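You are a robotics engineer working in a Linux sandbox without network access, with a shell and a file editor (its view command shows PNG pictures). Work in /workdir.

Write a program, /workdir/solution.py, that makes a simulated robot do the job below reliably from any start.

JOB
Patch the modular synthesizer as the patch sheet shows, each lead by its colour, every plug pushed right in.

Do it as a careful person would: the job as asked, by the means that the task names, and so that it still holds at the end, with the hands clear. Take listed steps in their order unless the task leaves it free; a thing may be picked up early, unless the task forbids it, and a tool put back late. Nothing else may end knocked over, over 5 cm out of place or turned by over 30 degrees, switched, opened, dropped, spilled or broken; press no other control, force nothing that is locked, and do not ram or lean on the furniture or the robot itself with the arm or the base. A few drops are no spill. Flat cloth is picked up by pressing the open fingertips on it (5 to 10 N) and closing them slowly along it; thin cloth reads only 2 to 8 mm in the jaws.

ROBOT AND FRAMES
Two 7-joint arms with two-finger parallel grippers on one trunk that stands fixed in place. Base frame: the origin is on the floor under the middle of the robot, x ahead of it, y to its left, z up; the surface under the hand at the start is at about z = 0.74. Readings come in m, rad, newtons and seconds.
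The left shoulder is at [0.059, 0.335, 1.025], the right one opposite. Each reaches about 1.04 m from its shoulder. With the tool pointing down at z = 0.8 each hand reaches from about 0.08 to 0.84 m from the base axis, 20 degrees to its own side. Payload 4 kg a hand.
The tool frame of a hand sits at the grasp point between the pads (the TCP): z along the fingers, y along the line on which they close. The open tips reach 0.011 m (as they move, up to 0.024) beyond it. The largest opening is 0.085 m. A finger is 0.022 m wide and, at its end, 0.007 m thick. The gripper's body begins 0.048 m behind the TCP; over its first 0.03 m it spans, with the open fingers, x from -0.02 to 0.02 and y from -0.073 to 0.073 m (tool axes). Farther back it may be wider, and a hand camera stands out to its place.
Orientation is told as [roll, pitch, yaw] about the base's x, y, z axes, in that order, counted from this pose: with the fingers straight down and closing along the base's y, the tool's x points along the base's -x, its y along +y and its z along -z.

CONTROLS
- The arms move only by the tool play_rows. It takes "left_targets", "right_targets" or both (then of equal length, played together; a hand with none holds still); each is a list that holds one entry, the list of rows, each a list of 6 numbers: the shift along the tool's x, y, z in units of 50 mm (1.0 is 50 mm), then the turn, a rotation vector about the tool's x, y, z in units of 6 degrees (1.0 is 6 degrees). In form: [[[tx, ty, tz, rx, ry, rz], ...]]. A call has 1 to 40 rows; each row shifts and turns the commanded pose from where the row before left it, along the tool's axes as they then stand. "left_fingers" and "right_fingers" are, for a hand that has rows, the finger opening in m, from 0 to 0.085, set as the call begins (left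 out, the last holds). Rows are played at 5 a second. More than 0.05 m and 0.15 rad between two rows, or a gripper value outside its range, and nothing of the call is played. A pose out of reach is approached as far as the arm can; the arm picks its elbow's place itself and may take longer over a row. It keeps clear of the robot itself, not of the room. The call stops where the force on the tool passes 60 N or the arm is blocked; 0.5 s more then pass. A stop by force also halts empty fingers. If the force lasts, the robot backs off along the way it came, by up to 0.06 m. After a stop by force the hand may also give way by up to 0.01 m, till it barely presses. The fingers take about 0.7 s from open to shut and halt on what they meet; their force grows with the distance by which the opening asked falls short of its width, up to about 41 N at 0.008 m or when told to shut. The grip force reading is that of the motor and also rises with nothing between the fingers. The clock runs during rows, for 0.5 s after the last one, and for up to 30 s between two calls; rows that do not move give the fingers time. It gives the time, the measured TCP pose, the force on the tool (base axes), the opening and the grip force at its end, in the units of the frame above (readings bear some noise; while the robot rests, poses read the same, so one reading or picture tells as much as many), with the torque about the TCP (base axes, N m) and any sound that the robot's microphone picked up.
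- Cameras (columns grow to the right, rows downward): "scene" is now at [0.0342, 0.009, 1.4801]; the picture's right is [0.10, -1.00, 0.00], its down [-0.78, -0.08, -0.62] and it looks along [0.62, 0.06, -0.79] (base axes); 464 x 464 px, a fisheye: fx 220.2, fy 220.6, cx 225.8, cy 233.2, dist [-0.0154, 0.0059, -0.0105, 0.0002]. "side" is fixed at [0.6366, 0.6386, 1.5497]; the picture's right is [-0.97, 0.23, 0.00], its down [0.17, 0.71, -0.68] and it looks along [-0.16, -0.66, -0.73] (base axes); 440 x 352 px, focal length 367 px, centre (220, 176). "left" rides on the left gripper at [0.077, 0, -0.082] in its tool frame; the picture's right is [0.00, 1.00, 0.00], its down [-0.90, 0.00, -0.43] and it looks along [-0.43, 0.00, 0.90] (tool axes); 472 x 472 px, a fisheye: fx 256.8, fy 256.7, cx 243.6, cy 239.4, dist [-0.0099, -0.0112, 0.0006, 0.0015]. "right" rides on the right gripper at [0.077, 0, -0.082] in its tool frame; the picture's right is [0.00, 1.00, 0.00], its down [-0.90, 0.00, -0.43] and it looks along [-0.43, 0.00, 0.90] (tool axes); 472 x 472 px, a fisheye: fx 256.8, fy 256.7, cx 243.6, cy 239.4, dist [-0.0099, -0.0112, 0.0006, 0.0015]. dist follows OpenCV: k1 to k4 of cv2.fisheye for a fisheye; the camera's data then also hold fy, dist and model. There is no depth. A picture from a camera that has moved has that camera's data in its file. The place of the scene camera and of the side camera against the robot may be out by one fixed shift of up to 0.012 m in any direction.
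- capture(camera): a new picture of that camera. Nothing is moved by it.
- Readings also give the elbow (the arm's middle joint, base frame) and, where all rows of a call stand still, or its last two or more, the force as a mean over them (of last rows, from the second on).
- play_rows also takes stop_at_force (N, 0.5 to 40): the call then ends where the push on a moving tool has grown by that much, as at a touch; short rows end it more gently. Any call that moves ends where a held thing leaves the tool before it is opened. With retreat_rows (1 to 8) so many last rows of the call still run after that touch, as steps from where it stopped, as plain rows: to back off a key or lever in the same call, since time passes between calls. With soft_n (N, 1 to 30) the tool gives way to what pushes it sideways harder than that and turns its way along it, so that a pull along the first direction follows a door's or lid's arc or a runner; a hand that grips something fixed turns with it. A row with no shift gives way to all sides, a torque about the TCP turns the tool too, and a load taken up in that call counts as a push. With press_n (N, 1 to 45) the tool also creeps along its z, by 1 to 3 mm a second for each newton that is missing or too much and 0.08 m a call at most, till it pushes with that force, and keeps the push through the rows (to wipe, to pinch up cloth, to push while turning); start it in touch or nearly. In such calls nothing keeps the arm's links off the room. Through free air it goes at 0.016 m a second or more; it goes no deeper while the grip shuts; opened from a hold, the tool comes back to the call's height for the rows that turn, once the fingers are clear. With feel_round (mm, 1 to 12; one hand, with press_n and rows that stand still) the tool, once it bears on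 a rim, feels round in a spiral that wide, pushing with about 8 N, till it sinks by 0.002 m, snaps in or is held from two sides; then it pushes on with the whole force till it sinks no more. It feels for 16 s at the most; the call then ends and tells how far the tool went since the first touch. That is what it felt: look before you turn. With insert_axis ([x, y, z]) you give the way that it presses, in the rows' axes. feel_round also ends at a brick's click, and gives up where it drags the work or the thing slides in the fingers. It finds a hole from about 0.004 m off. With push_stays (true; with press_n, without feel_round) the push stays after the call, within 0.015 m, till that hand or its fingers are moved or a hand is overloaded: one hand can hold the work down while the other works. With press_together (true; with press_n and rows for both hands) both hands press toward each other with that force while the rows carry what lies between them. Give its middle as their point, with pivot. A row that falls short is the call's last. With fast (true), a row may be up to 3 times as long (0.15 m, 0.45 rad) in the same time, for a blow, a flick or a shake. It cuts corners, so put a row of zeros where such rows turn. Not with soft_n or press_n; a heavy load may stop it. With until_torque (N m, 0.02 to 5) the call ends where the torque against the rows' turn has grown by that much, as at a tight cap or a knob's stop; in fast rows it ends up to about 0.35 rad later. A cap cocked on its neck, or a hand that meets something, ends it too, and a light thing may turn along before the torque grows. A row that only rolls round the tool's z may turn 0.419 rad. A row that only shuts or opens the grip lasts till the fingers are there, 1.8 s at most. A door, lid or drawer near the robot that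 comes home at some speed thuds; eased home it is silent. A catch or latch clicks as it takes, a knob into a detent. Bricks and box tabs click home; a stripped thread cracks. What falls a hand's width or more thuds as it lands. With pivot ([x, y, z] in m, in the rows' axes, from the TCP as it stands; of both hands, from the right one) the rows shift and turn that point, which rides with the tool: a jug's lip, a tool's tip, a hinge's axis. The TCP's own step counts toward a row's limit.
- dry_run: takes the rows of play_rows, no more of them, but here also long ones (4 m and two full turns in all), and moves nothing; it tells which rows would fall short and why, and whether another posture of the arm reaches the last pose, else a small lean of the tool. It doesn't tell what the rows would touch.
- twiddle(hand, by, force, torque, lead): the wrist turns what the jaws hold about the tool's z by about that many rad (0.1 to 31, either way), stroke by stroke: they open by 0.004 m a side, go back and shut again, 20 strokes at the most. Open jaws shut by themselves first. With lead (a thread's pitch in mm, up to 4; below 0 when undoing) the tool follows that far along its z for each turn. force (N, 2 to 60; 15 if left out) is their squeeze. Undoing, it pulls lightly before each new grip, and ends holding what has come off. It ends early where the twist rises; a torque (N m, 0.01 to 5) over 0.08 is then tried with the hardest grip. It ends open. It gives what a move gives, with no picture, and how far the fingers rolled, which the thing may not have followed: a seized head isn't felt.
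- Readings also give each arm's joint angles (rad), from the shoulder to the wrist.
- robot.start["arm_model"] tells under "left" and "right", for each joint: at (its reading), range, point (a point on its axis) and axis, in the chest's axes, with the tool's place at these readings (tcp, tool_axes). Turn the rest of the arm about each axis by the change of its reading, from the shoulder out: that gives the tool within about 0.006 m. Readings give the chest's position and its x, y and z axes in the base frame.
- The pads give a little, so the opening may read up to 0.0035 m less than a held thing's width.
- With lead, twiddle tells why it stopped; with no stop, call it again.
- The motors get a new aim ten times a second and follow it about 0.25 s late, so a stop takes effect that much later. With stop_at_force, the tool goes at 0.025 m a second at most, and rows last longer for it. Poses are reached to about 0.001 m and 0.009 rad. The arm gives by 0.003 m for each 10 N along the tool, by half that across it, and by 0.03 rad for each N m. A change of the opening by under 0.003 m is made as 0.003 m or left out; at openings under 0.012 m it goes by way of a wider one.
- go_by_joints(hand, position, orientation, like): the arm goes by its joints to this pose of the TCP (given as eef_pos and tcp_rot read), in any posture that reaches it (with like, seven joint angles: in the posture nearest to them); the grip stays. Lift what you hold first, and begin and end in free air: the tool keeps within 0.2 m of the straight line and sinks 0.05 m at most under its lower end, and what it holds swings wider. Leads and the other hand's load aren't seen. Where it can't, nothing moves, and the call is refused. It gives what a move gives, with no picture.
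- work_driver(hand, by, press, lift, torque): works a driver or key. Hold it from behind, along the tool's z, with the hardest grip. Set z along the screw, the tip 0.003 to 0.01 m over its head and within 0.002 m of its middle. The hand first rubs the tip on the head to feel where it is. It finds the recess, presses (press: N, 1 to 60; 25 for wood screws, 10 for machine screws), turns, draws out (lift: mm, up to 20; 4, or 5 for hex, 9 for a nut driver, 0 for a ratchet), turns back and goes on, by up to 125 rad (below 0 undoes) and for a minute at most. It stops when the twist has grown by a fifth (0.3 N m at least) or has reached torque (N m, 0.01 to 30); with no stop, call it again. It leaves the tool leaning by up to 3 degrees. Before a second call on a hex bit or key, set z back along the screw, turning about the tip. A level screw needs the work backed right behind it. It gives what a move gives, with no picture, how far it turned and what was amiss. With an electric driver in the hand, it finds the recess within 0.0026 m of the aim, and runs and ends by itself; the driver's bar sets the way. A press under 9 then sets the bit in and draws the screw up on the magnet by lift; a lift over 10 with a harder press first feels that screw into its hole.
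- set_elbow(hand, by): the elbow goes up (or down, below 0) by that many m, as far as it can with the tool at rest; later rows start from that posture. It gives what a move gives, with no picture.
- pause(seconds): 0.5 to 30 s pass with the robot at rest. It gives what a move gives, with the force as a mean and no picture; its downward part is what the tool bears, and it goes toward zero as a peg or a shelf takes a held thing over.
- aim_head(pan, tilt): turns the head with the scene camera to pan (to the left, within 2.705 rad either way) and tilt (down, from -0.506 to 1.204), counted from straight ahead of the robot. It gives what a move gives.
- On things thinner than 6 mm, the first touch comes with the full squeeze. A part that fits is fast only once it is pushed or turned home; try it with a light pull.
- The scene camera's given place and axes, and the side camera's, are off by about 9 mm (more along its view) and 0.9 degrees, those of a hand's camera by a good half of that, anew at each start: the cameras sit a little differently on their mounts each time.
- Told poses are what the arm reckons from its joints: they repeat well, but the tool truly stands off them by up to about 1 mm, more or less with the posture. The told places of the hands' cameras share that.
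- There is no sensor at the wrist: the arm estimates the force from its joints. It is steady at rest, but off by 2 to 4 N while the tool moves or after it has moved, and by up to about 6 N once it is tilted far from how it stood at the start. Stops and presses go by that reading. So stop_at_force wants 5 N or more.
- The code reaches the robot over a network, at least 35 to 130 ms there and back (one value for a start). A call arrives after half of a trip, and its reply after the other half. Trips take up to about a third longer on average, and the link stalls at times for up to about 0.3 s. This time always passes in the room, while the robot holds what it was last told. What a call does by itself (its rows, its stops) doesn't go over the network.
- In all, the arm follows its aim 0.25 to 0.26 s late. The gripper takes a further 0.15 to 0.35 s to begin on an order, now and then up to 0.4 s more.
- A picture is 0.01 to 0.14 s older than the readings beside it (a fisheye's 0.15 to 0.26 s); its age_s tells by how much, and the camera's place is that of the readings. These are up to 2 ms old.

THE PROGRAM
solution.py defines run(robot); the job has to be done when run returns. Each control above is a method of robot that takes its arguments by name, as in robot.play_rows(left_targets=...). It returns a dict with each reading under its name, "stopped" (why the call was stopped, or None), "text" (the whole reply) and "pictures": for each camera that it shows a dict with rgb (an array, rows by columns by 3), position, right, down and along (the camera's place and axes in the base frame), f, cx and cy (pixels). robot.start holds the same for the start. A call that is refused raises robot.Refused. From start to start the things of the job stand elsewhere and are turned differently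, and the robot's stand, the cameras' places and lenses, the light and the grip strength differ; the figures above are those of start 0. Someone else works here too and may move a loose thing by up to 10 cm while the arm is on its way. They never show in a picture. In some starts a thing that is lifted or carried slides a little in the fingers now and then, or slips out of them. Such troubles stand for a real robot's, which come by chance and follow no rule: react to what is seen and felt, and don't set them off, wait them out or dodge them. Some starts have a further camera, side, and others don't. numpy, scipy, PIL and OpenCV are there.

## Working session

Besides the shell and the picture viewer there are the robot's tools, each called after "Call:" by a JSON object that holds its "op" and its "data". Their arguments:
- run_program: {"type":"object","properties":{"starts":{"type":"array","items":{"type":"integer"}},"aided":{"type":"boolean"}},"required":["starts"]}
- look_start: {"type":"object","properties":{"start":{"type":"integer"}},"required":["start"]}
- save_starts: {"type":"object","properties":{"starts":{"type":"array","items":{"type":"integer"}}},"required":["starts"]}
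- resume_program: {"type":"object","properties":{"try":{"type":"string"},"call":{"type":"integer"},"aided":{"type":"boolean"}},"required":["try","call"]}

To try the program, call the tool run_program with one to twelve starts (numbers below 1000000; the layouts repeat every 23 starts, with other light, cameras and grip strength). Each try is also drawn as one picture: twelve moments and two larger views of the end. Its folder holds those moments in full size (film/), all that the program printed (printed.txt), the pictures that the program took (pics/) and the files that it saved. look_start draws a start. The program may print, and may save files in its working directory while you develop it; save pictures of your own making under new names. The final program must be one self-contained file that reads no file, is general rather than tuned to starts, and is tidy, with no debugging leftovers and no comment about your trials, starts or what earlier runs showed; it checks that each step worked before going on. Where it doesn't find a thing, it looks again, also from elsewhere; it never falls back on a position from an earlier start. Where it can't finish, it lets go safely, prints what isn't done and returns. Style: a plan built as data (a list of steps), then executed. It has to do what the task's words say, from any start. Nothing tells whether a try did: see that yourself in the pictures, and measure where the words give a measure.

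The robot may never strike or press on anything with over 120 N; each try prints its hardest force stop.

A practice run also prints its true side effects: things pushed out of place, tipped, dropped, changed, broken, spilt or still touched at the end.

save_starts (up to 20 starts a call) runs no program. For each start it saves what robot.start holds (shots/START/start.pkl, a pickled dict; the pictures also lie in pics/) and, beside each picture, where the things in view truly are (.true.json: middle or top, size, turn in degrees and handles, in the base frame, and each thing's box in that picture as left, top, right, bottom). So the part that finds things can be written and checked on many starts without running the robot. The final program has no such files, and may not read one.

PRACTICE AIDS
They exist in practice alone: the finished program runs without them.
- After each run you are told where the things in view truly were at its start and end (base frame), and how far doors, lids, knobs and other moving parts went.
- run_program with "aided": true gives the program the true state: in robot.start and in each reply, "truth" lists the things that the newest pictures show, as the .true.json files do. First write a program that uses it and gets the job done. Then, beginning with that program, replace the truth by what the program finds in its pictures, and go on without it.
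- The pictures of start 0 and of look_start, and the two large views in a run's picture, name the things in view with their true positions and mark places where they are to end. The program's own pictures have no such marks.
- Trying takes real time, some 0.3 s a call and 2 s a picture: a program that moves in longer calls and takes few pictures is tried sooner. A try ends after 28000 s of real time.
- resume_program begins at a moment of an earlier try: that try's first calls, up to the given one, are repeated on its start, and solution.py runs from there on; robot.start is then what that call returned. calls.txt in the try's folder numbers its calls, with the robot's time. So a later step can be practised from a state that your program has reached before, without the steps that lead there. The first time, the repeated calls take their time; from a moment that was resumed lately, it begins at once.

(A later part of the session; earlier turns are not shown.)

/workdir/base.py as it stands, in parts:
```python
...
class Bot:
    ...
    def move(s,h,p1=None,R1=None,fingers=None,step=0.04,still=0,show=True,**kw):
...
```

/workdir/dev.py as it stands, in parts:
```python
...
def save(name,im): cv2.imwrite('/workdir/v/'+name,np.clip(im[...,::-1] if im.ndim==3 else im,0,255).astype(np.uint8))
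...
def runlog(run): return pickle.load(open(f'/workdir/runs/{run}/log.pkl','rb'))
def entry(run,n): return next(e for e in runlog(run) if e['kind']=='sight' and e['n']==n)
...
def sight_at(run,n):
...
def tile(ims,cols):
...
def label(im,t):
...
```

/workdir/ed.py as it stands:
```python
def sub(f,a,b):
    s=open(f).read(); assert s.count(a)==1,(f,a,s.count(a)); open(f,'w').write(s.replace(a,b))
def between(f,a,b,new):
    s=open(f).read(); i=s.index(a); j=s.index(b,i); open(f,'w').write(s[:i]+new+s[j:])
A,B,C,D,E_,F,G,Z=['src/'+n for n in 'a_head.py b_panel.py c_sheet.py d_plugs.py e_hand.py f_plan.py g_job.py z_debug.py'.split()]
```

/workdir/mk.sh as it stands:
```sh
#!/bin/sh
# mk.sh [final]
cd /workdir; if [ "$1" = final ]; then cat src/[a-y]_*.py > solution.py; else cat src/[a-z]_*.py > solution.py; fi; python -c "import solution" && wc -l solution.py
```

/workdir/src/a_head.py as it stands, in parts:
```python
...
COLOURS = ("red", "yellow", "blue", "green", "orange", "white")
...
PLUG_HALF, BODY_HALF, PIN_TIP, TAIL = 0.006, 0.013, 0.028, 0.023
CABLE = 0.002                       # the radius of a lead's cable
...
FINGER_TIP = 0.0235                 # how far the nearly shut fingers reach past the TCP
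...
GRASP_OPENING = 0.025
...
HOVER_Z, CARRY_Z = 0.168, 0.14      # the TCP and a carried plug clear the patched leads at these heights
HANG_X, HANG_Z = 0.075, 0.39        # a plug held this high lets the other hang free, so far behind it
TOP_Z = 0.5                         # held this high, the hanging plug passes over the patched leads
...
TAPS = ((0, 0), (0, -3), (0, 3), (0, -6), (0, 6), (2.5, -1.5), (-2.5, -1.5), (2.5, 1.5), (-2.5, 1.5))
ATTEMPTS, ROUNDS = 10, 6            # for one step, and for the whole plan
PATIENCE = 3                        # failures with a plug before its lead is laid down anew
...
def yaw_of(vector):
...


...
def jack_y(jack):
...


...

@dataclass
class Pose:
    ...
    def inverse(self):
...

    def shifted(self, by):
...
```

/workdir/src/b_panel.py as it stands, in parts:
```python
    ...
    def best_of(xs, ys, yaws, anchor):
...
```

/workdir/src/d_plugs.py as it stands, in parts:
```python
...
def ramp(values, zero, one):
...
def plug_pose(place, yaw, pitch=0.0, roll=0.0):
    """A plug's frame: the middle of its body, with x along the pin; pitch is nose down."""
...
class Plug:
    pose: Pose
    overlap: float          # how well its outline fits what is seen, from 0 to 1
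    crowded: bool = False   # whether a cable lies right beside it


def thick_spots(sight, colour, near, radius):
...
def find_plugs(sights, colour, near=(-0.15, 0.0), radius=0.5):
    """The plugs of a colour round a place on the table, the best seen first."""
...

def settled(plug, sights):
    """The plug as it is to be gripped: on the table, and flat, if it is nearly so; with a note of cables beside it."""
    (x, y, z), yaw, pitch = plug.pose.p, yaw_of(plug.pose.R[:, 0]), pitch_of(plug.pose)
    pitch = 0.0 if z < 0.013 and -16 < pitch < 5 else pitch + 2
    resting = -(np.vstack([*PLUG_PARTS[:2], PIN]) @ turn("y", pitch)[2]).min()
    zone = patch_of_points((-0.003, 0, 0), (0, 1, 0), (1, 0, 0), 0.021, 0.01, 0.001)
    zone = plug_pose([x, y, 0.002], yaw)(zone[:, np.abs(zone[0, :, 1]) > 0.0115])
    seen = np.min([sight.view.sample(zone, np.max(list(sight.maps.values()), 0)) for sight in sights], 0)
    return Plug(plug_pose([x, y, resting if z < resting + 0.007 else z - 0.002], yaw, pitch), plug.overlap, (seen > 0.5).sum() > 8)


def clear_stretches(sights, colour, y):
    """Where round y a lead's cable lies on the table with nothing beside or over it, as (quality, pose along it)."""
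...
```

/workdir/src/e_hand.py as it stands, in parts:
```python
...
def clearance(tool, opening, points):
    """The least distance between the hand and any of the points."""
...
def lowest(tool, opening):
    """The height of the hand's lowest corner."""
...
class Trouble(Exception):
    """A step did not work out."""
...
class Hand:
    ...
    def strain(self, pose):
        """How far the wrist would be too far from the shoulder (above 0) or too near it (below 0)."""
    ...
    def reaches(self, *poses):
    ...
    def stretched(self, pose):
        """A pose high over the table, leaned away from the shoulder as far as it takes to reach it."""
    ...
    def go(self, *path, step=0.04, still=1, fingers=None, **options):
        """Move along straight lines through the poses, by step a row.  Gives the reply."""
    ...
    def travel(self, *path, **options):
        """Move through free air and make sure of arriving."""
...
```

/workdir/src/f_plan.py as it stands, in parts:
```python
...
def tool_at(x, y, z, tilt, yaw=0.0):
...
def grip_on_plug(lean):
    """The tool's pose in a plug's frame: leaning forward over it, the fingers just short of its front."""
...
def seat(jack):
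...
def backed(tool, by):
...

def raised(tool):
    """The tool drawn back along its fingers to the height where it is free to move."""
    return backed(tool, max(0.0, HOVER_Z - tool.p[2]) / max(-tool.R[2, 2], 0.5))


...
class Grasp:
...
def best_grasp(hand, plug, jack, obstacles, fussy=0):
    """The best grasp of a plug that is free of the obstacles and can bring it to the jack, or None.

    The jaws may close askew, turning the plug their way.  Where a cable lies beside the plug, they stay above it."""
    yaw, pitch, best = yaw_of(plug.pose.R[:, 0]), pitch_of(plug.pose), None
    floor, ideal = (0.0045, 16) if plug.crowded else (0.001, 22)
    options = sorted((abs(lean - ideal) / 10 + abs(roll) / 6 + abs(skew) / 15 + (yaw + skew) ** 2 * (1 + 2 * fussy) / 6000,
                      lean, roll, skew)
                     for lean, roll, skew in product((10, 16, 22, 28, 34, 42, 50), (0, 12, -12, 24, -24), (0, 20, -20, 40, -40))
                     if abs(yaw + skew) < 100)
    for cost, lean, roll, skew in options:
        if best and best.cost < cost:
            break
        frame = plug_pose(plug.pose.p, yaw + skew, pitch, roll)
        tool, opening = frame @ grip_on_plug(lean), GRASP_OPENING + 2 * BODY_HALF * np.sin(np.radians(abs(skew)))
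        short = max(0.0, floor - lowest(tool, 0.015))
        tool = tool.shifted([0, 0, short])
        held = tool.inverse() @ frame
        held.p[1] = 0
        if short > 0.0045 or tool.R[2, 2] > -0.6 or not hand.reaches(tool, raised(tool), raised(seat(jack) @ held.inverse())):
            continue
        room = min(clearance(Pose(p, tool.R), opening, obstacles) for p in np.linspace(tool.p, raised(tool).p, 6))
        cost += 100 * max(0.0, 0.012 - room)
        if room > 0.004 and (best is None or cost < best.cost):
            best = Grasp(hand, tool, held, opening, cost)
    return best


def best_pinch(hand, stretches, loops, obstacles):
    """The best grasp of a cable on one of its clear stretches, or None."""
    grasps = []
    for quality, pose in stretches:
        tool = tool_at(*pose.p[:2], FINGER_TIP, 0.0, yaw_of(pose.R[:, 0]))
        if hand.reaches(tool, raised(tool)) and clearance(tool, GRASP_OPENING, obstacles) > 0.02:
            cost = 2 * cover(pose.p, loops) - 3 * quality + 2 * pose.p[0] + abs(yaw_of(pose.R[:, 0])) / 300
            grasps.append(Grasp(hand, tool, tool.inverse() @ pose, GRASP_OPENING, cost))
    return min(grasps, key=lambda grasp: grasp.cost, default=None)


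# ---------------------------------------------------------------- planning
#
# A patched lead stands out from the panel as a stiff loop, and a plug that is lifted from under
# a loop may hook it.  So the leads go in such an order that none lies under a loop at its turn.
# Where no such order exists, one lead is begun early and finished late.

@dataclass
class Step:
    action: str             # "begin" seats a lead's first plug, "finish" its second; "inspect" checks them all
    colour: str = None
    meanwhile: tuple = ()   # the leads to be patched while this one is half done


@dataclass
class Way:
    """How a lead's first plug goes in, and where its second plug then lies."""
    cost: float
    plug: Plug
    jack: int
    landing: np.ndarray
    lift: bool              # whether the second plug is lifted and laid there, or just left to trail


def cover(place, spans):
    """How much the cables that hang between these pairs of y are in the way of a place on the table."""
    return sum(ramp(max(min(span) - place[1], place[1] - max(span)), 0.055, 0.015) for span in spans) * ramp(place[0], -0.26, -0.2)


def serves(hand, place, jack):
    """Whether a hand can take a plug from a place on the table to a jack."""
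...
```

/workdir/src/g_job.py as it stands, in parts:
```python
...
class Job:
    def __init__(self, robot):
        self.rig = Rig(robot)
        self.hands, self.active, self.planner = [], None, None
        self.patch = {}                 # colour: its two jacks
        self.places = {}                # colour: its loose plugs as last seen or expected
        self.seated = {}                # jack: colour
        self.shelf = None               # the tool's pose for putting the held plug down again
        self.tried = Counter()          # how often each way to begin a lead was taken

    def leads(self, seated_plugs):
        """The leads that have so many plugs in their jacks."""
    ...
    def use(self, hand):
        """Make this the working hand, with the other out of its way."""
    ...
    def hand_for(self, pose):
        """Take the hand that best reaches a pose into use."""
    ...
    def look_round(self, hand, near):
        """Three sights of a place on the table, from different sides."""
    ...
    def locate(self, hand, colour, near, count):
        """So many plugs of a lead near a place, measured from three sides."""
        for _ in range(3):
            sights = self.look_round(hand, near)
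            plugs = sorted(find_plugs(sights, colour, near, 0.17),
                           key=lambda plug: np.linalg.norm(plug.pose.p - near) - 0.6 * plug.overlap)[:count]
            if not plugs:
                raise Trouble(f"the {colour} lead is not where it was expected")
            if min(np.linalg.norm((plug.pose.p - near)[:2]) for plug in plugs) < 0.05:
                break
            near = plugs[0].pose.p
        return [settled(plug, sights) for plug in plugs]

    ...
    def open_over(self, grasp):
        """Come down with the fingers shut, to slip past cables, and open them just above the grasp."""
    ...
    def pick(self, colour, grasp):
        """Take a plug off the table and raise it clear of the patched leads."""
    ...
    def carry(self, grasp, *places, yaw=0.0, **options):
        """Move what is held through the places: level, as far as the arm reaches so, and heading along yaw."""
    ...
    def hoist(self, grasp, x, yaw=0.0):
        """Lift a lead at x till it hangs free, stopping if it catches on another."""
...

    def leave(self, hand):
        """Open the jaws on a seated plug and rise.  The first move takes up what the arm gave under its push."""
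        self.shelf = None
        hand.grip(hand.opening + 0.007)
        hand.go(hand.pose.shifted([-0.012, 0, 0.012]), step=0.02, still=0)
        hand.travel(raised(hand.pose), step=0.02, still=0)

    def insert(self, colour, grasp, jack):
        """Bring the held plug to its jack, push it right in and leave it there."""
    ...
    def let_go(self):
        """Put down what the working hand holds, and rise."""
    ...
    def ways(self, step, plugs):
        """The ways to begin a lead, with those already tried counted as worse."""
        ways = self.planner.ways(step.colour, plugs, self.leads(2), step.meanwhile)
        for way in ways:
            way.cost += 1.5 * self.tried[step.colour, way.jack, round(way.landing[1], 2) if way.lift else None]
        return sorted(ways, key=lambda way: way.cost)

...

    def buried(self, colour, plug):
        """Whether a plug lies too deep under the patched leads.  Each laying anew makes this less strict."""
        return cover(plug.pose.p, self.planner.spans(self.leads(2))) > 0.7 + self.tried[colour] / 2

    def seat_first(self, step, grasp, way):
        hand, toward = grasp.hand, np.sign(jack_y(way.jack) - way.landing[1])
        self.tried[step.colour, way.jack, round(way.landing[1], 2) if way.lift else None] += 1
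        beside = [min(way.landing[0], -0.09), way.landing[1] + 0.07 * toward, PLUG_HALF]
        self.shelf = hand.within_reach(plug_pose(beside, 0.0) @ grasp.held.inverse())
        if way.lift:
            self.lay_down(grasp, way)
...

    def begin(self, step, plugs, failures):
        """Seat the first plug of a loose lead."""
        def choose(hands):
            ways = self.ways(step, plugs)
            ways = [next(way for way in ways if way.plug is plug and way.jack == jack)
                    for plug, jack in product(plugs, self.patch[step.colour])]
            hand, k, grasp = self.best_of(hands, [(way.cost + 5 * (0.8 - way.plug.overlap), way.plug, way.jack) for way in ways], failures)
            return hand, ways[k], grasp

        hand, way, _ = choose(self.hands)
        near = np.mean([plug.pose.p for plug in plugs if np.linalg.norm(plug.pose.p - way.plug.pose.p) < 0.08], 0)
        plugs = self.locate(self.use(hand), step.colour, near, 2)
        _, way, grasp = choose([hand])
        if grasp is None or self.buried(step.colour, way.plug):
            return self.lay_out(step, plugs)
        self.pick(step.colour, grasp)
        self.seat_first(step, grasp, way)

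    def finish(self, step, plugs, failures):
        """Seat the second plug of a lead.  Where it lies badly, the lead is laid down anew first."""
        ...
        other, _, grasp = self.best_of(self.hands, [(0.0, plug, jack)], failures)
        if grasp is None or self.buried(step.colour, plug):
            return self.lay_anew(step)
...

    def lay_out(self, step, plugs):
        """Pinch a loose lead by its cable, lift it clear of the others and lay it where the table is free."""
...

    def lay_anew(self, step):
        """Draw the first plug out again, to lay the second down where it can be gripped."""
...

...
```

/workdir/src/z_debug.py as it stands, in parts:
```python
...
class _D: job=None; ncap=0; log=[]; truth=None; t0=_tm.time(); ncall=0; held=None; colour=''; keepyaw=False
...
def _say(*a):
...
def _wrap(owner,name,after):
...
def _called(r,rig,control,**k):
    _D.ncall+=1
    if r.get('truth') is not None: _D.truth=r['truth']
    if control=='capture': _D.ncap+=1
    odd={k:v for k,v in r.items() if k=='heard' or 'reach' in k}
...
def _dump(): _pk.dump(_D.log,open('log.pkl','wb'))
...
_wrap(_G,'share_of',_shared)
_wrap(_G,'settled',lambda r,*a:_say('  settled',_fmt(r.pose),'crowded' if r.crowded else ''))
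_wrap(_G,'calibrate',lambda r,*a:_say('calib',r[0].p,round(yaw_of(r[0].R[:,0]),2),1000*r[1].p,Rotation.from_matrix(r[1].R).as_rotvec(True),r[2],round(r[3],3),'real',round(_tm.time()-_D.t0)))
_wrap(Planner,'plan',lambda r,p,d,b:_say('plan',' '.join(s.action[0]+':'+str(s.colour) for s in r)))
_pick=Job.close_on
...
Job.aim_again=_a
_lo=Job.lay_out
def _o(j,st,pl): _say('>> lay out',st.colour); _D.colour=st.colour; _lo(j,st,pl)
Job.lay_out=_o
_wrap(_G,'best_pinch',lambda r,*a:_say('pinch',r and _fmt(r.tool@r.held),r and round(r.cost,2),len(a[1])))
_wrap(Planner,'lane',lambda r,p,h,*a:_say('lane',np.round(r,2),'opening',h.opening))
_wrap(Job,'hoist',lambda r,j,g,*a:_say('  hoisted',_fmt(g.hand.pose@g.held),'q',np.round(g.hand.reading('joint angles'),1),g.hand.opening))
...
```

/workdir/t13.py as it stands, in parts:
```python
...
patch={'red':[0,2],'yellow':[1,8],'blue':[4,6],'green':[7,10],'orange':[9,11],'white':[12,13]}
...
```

View /workdir/v/s.png

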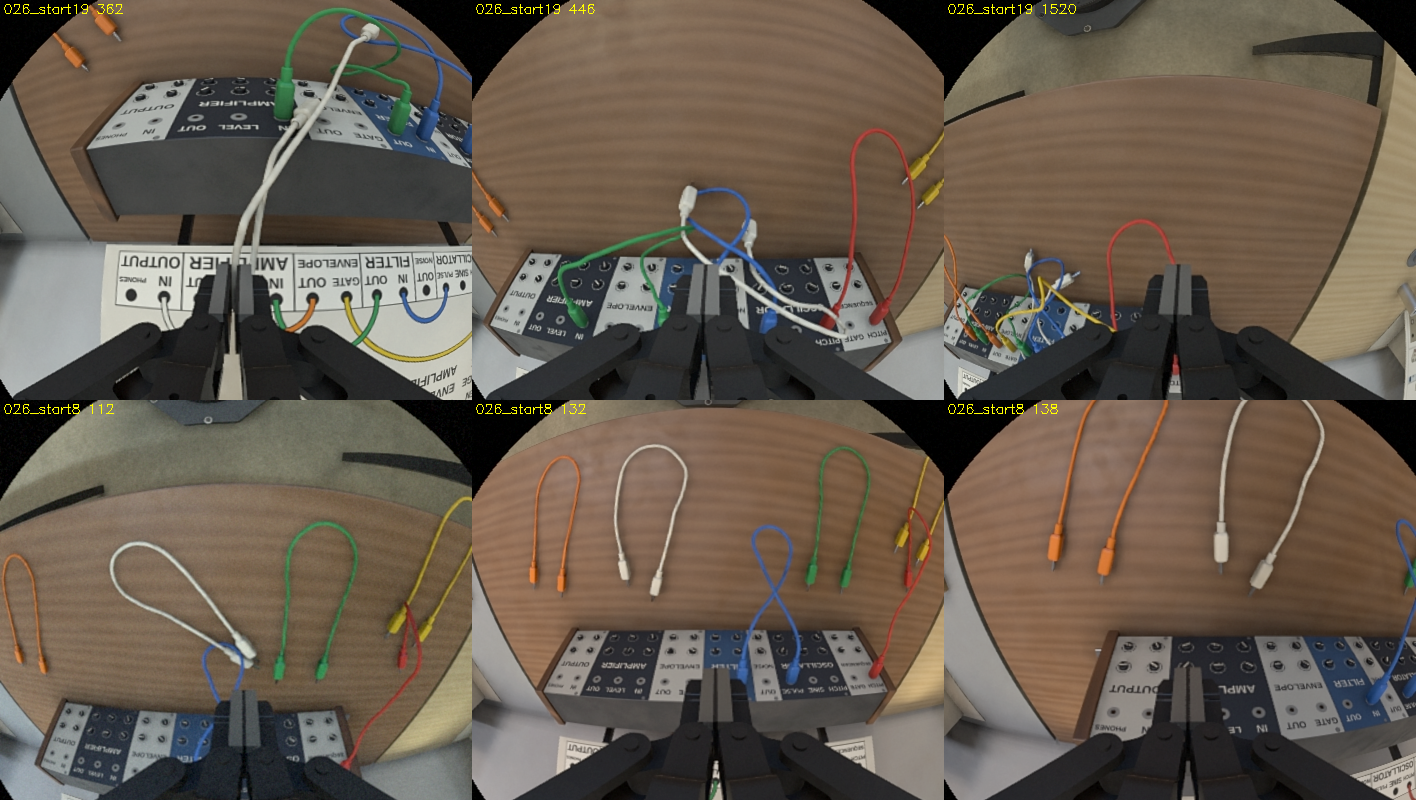

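```bash
cd /workdir && cp -r src /tmp/src_026 && cat > /tmp/e2.py <<'EOF'
exec(open('ed.py').read())
sub(A,'ATTEMPTS, ROUNDS = 10, 6  ','ATTEMPTS, ROUNDS = 8, 5   ')
sub(D,'''    crowded: bool = False   # whether a cable lies right beside it
''','''    crowded: bool = False   # whether a cable lies right beside it
    crossed: bool = False   # whether its lead lies over or under another loose one
''')
sub(D,'''def settled(plug, sights):
    """The plug as it is to be gripped: on the table, and flat, if it is nearly so; with a note of cables beside it."""''','''def crosses(sight, colour, others):
    """Whether a lead is seen to touch any of the others."""
    def body(colour):
        _, labels, stats, _ = cv2.connectedComponentsWithStats(np.uint8(sight.maps[colour] * sight.clear > 0.6))
        return (labels > 0) & (stats[labels, cv2.CC_STAT_AREA] > 120)

    near = cv2.dilate(np.uint8(body(colour)), np.ones((7, 7))) > 0
    return any((near & body(other)).any() for other in others if other != colour)


def settled(plug, sights, crossed):
    """The plug as it is to be gripped: on the table, and flat, if it is nearly so; with a note of cables beside it."""''')
sub(D,'''    return Plug(plug_pose([x, y, resting if z < resting + 0.007 else z - 0.002], yaw, pitch), plug.overlap, (seen > 0.5).sum() > 8)
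''','''    pose = plug_pose([x, y, resting if z < resting + 0.007 else z - 0.002], yaw, pitch)
    return Plug(pose, plug.overlap, (seen > 0.5).sum() > 8, crossed)
''')
between(F,'def raised(tool)','@dataclass','''def raised(tool, height=HOVER_Z):
    """The tool drawn back along its fingers to the height where it is free to move."""
    return backed(tool, max(0.0, height - tool.p[2]) / max(-tool.R[2, 2], 0.5))


def room_for(tool, opening, obstacles):
    """The least distance between the hand and the obstacles on its way down to a pose."""
    return min(clearance(Pose(p, tool.R), opening, obstacles) for p in np.linspace(tool.p, raised(tool).p, 6))


''')
sub(F,"room = min(clearance(Pose(p, tool.R), opening, obstacles) for p in np.linspace(tool.p, raised(tool).p, 6))\n        cost","room = room_for(tool, opening, obstacles)\n        cost")
s=open(F).read(); s=s[:s.index('def best_pinch')]+'''def best_pinch(hand, stretches, loops, obstacles):
    """The best grasp of a lead on one of these stretches (quality, pose along it), or None."""
    grasps = []
    for (quality, pose), lean in product(stretches, (0, 25)):
        yaw = (yaw_of(pose.R[:, 0]) + 90) % 180 - 90
        tool = backed(tool_at(*pose.p[:2], 0.0, lean, yaw), FINGER_TIP)
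        tool = tool.shifted([0, 0, -lowest(tool, 0.0)])
        if hand.reaches(tool, raised(tool)) and room_for(tool, GRASP_OPENING, obstacles) > 0.006:
            cost = 2 * cover(pose.p, loops) - 3 * quality + 2 * pose.p[0] + abs(yaw) / 300 + lean / 25
            grasps.append(Grasp(hand, tool, tool.inverse() @ plug_pose([*pose.p[:2], CABLE], yaw), GRASP_OPENING, cost))
    return min(grasps, key=lambda grasp: grasp.cost, default=None)


# ---------------------------------------------------------------- planning
#
# A patched lead stands out from the panel as a stiff loop, and a plug that is lifted from under
# a loop may hook it.  So the leads go in such an order that few lie under a loop at their turn,
# and those that do are first towed out by their cables and laid on a free lane of the table.

@dataclass
class Step:
    action: str             # "begin" seats a lead's first plug, "finish" its second; "inspect" checks them all
    colour: str = None


@dataclass
class Way:
    """How a lead's first plug goes in, and where its second plug then lies."""
    cost: float
    plug: Plug
    jack: int
    landing: np.ndarray
    lift: bool              # whether the second plug is lifted and laid there, or just left to trail


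@dataclass
class Lane:
    """Where a towed lead is laid out: the y of its plugs and of its middle."""
    cost: float
    y: float
    middle: float


def cover(place, spans):
    """How much the cables that hang between these pairs of y are in the way of a place on the table."""
    return sum(ramp(max(min(span) - place[1], place[1] - max(span)), 0.055, 0.015) for span in spans) * ramp(place[0], -0.26, -0.2)


def serves(hand, place, jack):
    """Whether a hand can take a plug from a place on the table to a jack."""
    return any(hand.reaches(plug_pose([*place[:2], PLUG_HALF], 0.0) @ grip, raised(seat(jack) @ grip))
               for grip in (grip_on_plug(22), grip_on_plug(42)))


@cache
def dangles(hand, x, y):
    """Whether a hand can hold a lead so that its other plug hangs over a place on the table."""
    return abs(hand.strain(hand.stretched(plug_pose([x + HANG_X, y, HANG_Z], 0.0) @ grip_on_plug(22)))) < 0.02


class Planner:
    def __init__(self, patch, places, hands):
        self.patch, self.places, self.hands = patch, places, hands
        self.served = cache(lambda x, y, jack: any(serves(hand, (x, y), jack) for hand in hands))

    def spans(self, colours):
        return [[jack_y(jack) for jack in self.patch[colour]] for colour in colours]

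    def clutter(self, colour, before):
        """Points of the table under the other loose leads, and one far from it."""
        return np.array([plug.pose([x, 0, 0])[:2] for other in set(self.patch) - {colour, *before}
                         for plug in self.places[other] for x in np.arange(0.02, -0.16, -0.02)] + [[1, 0]])

    def ways(self, colour, plugs, before):
        """The ways to begin a lead with one of its loose plugs, after the leads before; the best first."""
        loops, clutter, ways = self.spans(before), self.clutter(colour, before), []
        for plug, (jack, last) in product(plugs, permutations(self.patch[colour])):
            y, options, lifting = jack_y(jack), [], 2.0 + bool(before)
            for trailing in (other.pose.p for other in plugs if other is not plug):
                off = trailing[1] - y
                twisted = (plug.pose.p[1] - trailing[1]) * off > 0
                cramped = ramp(trailing[0], -0.085, -0.045) * ramp(abs(trailing[1]), 0.30, 0.26)
                options.append(((trailing[0] + 0.01, y + np.clip(off, -0.21, 0.21)), False, 2 * twisted + 5 * plug.crossed
                                + 4 * cramped + 15 * max(0.0, abs(off) - 0.22) + 4 * ramp(abs(off), 0.11, 0.05)))
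                lifting += 3 * cover(trailing, loops)
            for x, off in product((-0.1, -0.14), (0.08, -0.08, 0.11, -0.11, 0.14, -0.14)):
                nearest = np.linalg.norm(clutter - [x, y + off], axis=1).min()
                options.append(((x, y + off), True, lifting + 2 * ramp(nearest, 0.045, 0.015) + 9 * (y + off > 0.33)
                                + 0.3 * (abs(off) < 0.1) + 0.2 * (x < -0.12)
                                + 9 * (not any(dangles(hand, x, y + off) for hand in self.hands))))
            for landing, lift, cost in options:
                cost += (6 * cover(plug.pose.p, loops) + 8 * cover(landing, loops)
                         + 0.4 * sum((end - y) * (end - landing[1]) < 0 for span in loops for end in span)
                         + 20 * (not self.served(*landing, last)) + 20 * (not self.served(*plug.pose.p[:2], jack)))
                ways.append(Way(float(cost), plug, jack, np.array([*landing, PLUG_HALF]), lift))
        return sorted(ways, key=lambda way: way.cost)

    def lane(self, colour, before, hands):
        """The best lane for a lead that one of the hands tows.  Its cost counts the towing and the way to begin from there."""
        loops, clutter, lanes = self.spans(before), self.clutter(colour, before), []
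        for y, off in product(np.arange(-0.32, 0.29, 0.02), (-0.08, 0.08)):
            places = np.linspace([-0.09, y], [-0.2, y + off], 4)
            nearest = np.linalg.norm(clutter[:, None] - places, axis=-1).min()
            cost = (4 + 4 * ramp(nearest, 0.07, 0.02) + 9 * (not -0.33 < y + off < 0.29)
                    + 4 * (cover([-0.09, y - 0.03], loops) + cover([-0.09, y + 0.03], loops)) + cover(places[2], loops)
                    + 3 * abs(max(abs(y - jack_y(jack)) for jack in self.patch[colour]) - 0.13)
                    + 9 * (not any(dangles(hand, -0.15, y) for hand in hands)))
            lanes.append(Lane(float(cost), y, y + off))
        lanes = sorted(lanes, key=lambda lane: lane.cost)[:4]
        for lane in lanes:
            plugs = [Plug(plug_pose([-0.1, lane.y + side, PLUG_HALF], 0.0), 0.0) for side in (-0.025, 0.025)]
            lane.cost += self.ways(colour, plugs, before)[0].cost
        return min(lanes, key=lambda lane: lane.cost)

    def plan(self, done, begun):
        """The steps left to do."""
        @cache
        def effort(colour, before):
            if colour in begun or not self.places[colour]:
                return 3 * len(before)
            cost = self.ways(colour, self.places[colour], before)[0].cost
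            return cost if cost < 5 else min(cost, self.lane(colour, before, self.hands).cost)

        order = min(permutations(colour for colour in self.patch if colour not in done),
                    key=lambda order: sum(effort(colour, frozenset((*done, *order[:k]))) for k, colour in enumerate(order)))
        return [Step(action, colour) for colour in order for action in ("begin", "finish")] + [Step("inspect")]
'''
open(F,'w').write(s)
sub(G,"        return [settled(plug, sights) for plug in plugs]","        return [settled(plug, sights, crosses(sights[1], colour, self.leads(0))) for plug in plugs]")
sub(G,"self.leads(2), step.meanwhile)","self.leads(2))")
sub(G,'''        hand.travel(raised(hand.pose), step=0.02, still=0)

    def insert''','''        self.withdraw(hand)

    def insert''')
sub(G,'''        self.shelf = None
        hand.go(raised(hand.pose), step=0.025)
''','''        self.shelf = None
        self.withdraw(hand)
''')
sub(G,'''    def leave(self, hand):''','''    def withdraw(self, hand):
        """Rise well clear of the cables and shut the fingers, making sure that none is between them."""
        for height in (0.22, 0.27, 0.32):
            hand.go(raised(hand.pose, height), step=0.025, still=0)
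            hand.grip(0.0)
            if hand.opening < 0.001:
                break
            hand.grip(hand.opening + 0.02)

    def leave(self, hand):''')
between(G,'    def buried(self','    def seat_first','')
between(G,'    def begin(self','    def finish(self','''    def begin(self, step, plugs, failures):
        """Seat the first plug of a loose lead.  Where the lead lies badly, it is towed to a better place instead."""
        def choose(hands):
            ways = self.ways(step, plugs)
            ways = [next(way for way in ways if way.plug is plug and way.jack == jack)
                    for plug, jack in product(plugs, self.patch[step.colour])]
            hand, k, grasp = self.best_of(hands, [(way.cost + 5 * (0.8 - way.plug.overlap), way.plug, way.jack) for way in ways], failures)
            return hand, ways[k], grasp

        hand, way, _ = choose(self.hands)
        near = np.mean([plug.pose.p for plug in plugs if np.linalg.norm(plug.pose.p - way.plug.pose.p) < 0.08], 0)
        plugs = self.locate(self.use(hand), step.colour, near, 2)
        _, way, grasp = choose([hand])
        if grasp is None or way.cost > self.planner.lane(step.colour, self.leads(2), self.hands).cost + 4 * self.tried[step.colour]:
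            return self.tow(step, plugs)
        self.pick(step.colour, grasp)
        self.seat_first(step, grasp, way)

''')
sub(G,"if grasp is None or self.buried(step.colour, plug):","if grasp is None or cover(plug.pose.p, self.planner.spans(self.leads(2))) > 0.7 + self.tried[step.colour] / 2:")
between(G,'    def lay_out(self','    def lay_anew','''    def find_pinch(self, colour, ys):
        """Look round these values of y in turn for a grasp of a lead: on a clear stretch of its cable, or else on a plug."""
        for y in ys:
            hand = self.hand_for(tool_at(-0.16, y, HOVER_Z, 14))
            sights = self.look_round(hand, (-0.16, y))
            stretches = clear_stretches(sights, colour, y) + [
                (0.5 * plug.overlap, plug.pose) for plug in find_plugs(sights, colour, (-0.16, y), 0.2) if plug.pose.p[2] < 0.035]
            fresh = [(quality - 0.3 * self.tried[colour, *np.round(pose.p[:2] / 0.03)], pose) for quality, pose in stretches]
            grasp = best_pinch(hand, fresh, self.planner.spans(self.leads(2)), self.obstacles)
            if grasp:
                self.tried[colour, *np.round((grasp.tool @ grasp.held).p[:2] / 0.03)] += 1
                return grasp
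        raise Trouble(f"the {colour} lead lies where neither a plug nor its cable can be gripped")

    def tow(self, step, plugs):
        """Pinch a loose lead, draw it out from under the others and lay it where the table is free."""
        self.tried[step.colour] += 1
        grasp = self.find_pinch(step.colour, [plug.pose.p[1] for plug in plugs[:1]] + [0.0, 0.22, -0.24])
        hand = grasp.hand
        self.open_over(grasp)
        hand.go(grasp.tool, step=0.004, stop_at_force=7)
        hand.grip(0.0)
        self.shelf = hand.pose
        if hand.opening < 0.001:
            raise Trouble(f"the fingers missed the {step.colour} lead")
        lane = self.planner.lane(step.colour, self.leads(2), [hand])
        yaw = 45 * np.sign(lane.middle - lane.y)
        hand.travel(backed(grasp.tool, 0.06), step=0.02, still=0)
        self.hoist(grasp, -0.24, yaw)
        self.carry(grasp, [-0.08, lane.y, TOP_Z], [-0.08, lane.y, HANG_Z - 0.05], yaw=yaw, step=0.018, still=6)
        self.carry(grasp, [-0.23, lane.middle, 0.02], yaw=yaw, step=0.02)
        self.shelf = hand.pose
        self.let_go()

''')
sub(G,"self.lay_out(step, plugs)","self.tow(step, plugs)")
sub(Z,"_lo=Job.lay_out","_lo=Job.tow"); sub(Z,"Job.lay_out=_o","Job.tow=_o"); sub(Z,"'>> lay out'","'>> tow'")
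sub(Z,"_wrap(Planner,'lane',lambda r,p,h,*a:_say('lane',np.round(r,2),'opening',h.opening))","_wrap(Planner,'lane',lambda r,p,c,b,h:isinstance(b,list) and _say('lane',c,round(r.y,2),round(r.middle,2),'cost',round(r.cost,1),'opening',_D.job.active.opening))")
sub(Z,"'crowded' if r.crowded else '')","'crowded' if r.crowded else '','crossed' if r.crossed else '')")
sub(Z,"    _D.ncall+=1\n","    _D.ncall+=1\n    if r.get('time_s',0)>1500: _dump(); raise RuntimeError('cut off by the debug layer')\n")
sub(Z,"s.action[0]+':'+str(s.colour) for s in r)","str(s.colour) for s in r[::2])")
EOF
python /tmp/e2.py && ./mk.sh && cat t13.py
```

```text
1551 solution.py
from dev import *
import time
H=pickle.load(open('homes.pkl','rb'))
patch={'red':[0,2],'yellow':[1,8],'blue':[4,6],'green':[7,10],'orange':[9,11],'white':[12,13]}
for s,h in H.items():
    b=Pose(*h['bench']); hands=[Hand(None,n,b) for n in HANDS]
    hands=[x for x in hands if x.strain(tool_at(-0.05,0.1*x.side,HOVER_Z,25))<=0]
    places={c:[Plug(plug_pose(q,a),.8) for q in p] for c,(p,a) in h['leads'].items()}
    t=time.time(); P=Planner(patch,places,hands); plan=P.plan([],[]); done=[]; out=[]; tot=0
    for st in plan:
        if st.action=='begin':
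            w=P.ways(st.colour,places[st.colour],done,st.meanwhile)[0]; tot+=w.cost
            out.append(f"{st.colour[0].upper() if st.meanwhile else st.colour[0]}{w.jack}{'^%d'%(1000*w.landing[1]) if w.lift else ''}:{w.cost:.1f}"+(f"[{len(st.meanwhile)}]" if st.meanwhile else ''))
        elif st.action=='finish': done.append(st.colour)
    print(s,''.join(x.name[0] for x in hands),f'{tot:.1f}',' '.join(out),f'{time.time()-t:.1f}s')
```

```bash
cd /workdir && python - <<'EOF'
exec(open('ed.py').read())
between('t13.py',"            w=P.ways","        elif st.action","""            w=P.ways(st.colour,places[st.colour],done)[0]; l=P.lane(st.colour,done,hands); tot+=min(w.cost,l.cost)
            out.append(f"{st.colour[0].upper()}>{1000*l.y:.0f}:{l.cost:.1f}" if l.cost<w.cost else f"{st.colour[0]}{w.jack}{'^%d'%(1000*w.landing[1]) if w.lift else ''}:{w.cost:.1f}")
""")
EOF
python t13.py
cat > t19.py <<'EOF'
exec(open('dev.py').read())
ims=[]
for r in sys.argv[1:]:
    seen=set()
    for e in runlog(r):
        if e['kind']=='find' and len(e['ns'])==3 and e['colour'] not in seen:
            n=e['ns'][1]; st=entry(r,n)['seated']; loose=[c for c in COLOURS if c not in st.values()]
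            if e['colour'] not in loose: continue
            seen.add(e['colour']); s=sight_at(r,n); c=crosses(s,e['colour'],loose)
            ims.append(label(cv2.resize(s.view.rgb[:300]*1.3,None,fx=.55,fy=.55,interpolation=cv2.INTER_AREA),f"{r[4:]} {e['colour']} {'CROSSED' if c else ''}"))
save('s.png',tile(ims,6))
EOF
python t19.py 026_start8 026_start17 026_start18 026_start19 025_start12 025_start14 024_start0
```

```text
0 lr 11.5 r0:0.0 b4^-50:3.0 G>-140:4.0 y1:0.4 o11:0.1 W>-280:4.0 3.2s
1 lr 10.5 b6:0.6 w13:0.0 g7:4.0 y1:0.0 R>280:4.6 o11:1.3 2.8s
2 lr 13.0 b6:0.0 o9:0.0 g7:2.5 y8:1.9 R>280:4.6 W>-280:4.0 3.8s
3 lr 11.2 g7:1.6 b6:1.0 y1:0.0 R>280:4.6 o11:0.0 W>-280:4.0 2.9s
4 r 10.4 r0:1.3 b4:0.0 y1:0.4 o11:0.0 G>-220:4.7 W>-260:4.1 2.5s
5 lr 7.0 b6:0.0 w12:0.0 g7:1.6 y1:0.0 R>280:4.6 o11:0.8 2.4s
6 l 9.1 g7:0.0 r0:3.6 b6:1.1 y1:0.4 o11:0.0 W>-280:4.0 2.5s
7 lr 7.5 b6:0.0 w12:0.8 g7:0.8 R>240:4.1 y1:0.4 o11:1.4 3.2s
8 lr 8.9 r0:0.0 b6:0.0 w12:0.0 y1:1.6 o11:1.5 G>-280:5.9 3.2s
9 lr 9.9 r2:0.0 b6:0.9 y1:0.4 o11:0.0 G>-220:4.7 W>-280:4.0 2.9s
10 lr 8.1 b6:0.8 w13:0.0 g7:1.3 y1:0.0 R>280:4.6 o11:1.3 3.1s
11 lr 11.0 b6:0.0 w12^-39:3.0 g7:2.6 y1:0.0 R>280:4.6 o11:0.8 2.9s
12 lr 11.9 w13:0.5 g7:0.1 y8:0.9 B>280:5.0 R>280:4.6 o11:0.8 3.4s
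13 lr 13.7 g7:0.0 b6^140:3.0 y1:2.1 R>280:4.6 o11:0.0 W>-280:4.0 3.5s
14 lr 10.2 b6:0.5 w13:0.6 g7:1.8 y8:1.5 R>280:4.6 o11:1.1 3.2s
15 lr 15.4 b4^-20:2.9 w13:0.0 g7:2.8 y1:0.0 R>280:4.6 O>-300:5.1 3.4s
16 lr 14.4 w13:0.8 g7:0.0 y1^290:3.0 B>280:5.0 R>280:4.6 o11:1.0 3.4s
17 lr 11.8 r2^39:2.0 b6:1.8 w13:0.7 y1:0.4 G>-280:5.5 o11:1.5 2.9s
18 lr 13.7 g7^110:2.0 b6^140:3.0 y1:0.1 R>280:4.6 o11:0.0 W>-280:4.0 3.0s
19 lr 9.0 r0:0.1 b6:0.0 y1:0.4 G>-180:4.5 o11:0.0 W>-280:4.0 2.7s
20 lr 10.8 r0^69:2.0 b6:0.3 G>-140:4.0 y1:0.4 o11:0.0 W>-280:4.0 2.5s
21 l 8.3 b6:0.0 w12:1.7 g7:1.2 y1:0.0 R>280:4.6 o11:0.8 2.9s
22 lr 11.0 r0:0.0 b4^9:3.4 w12:0.0 y1:0.5 o11:1.2 G>-280:5.9 3.2s
```

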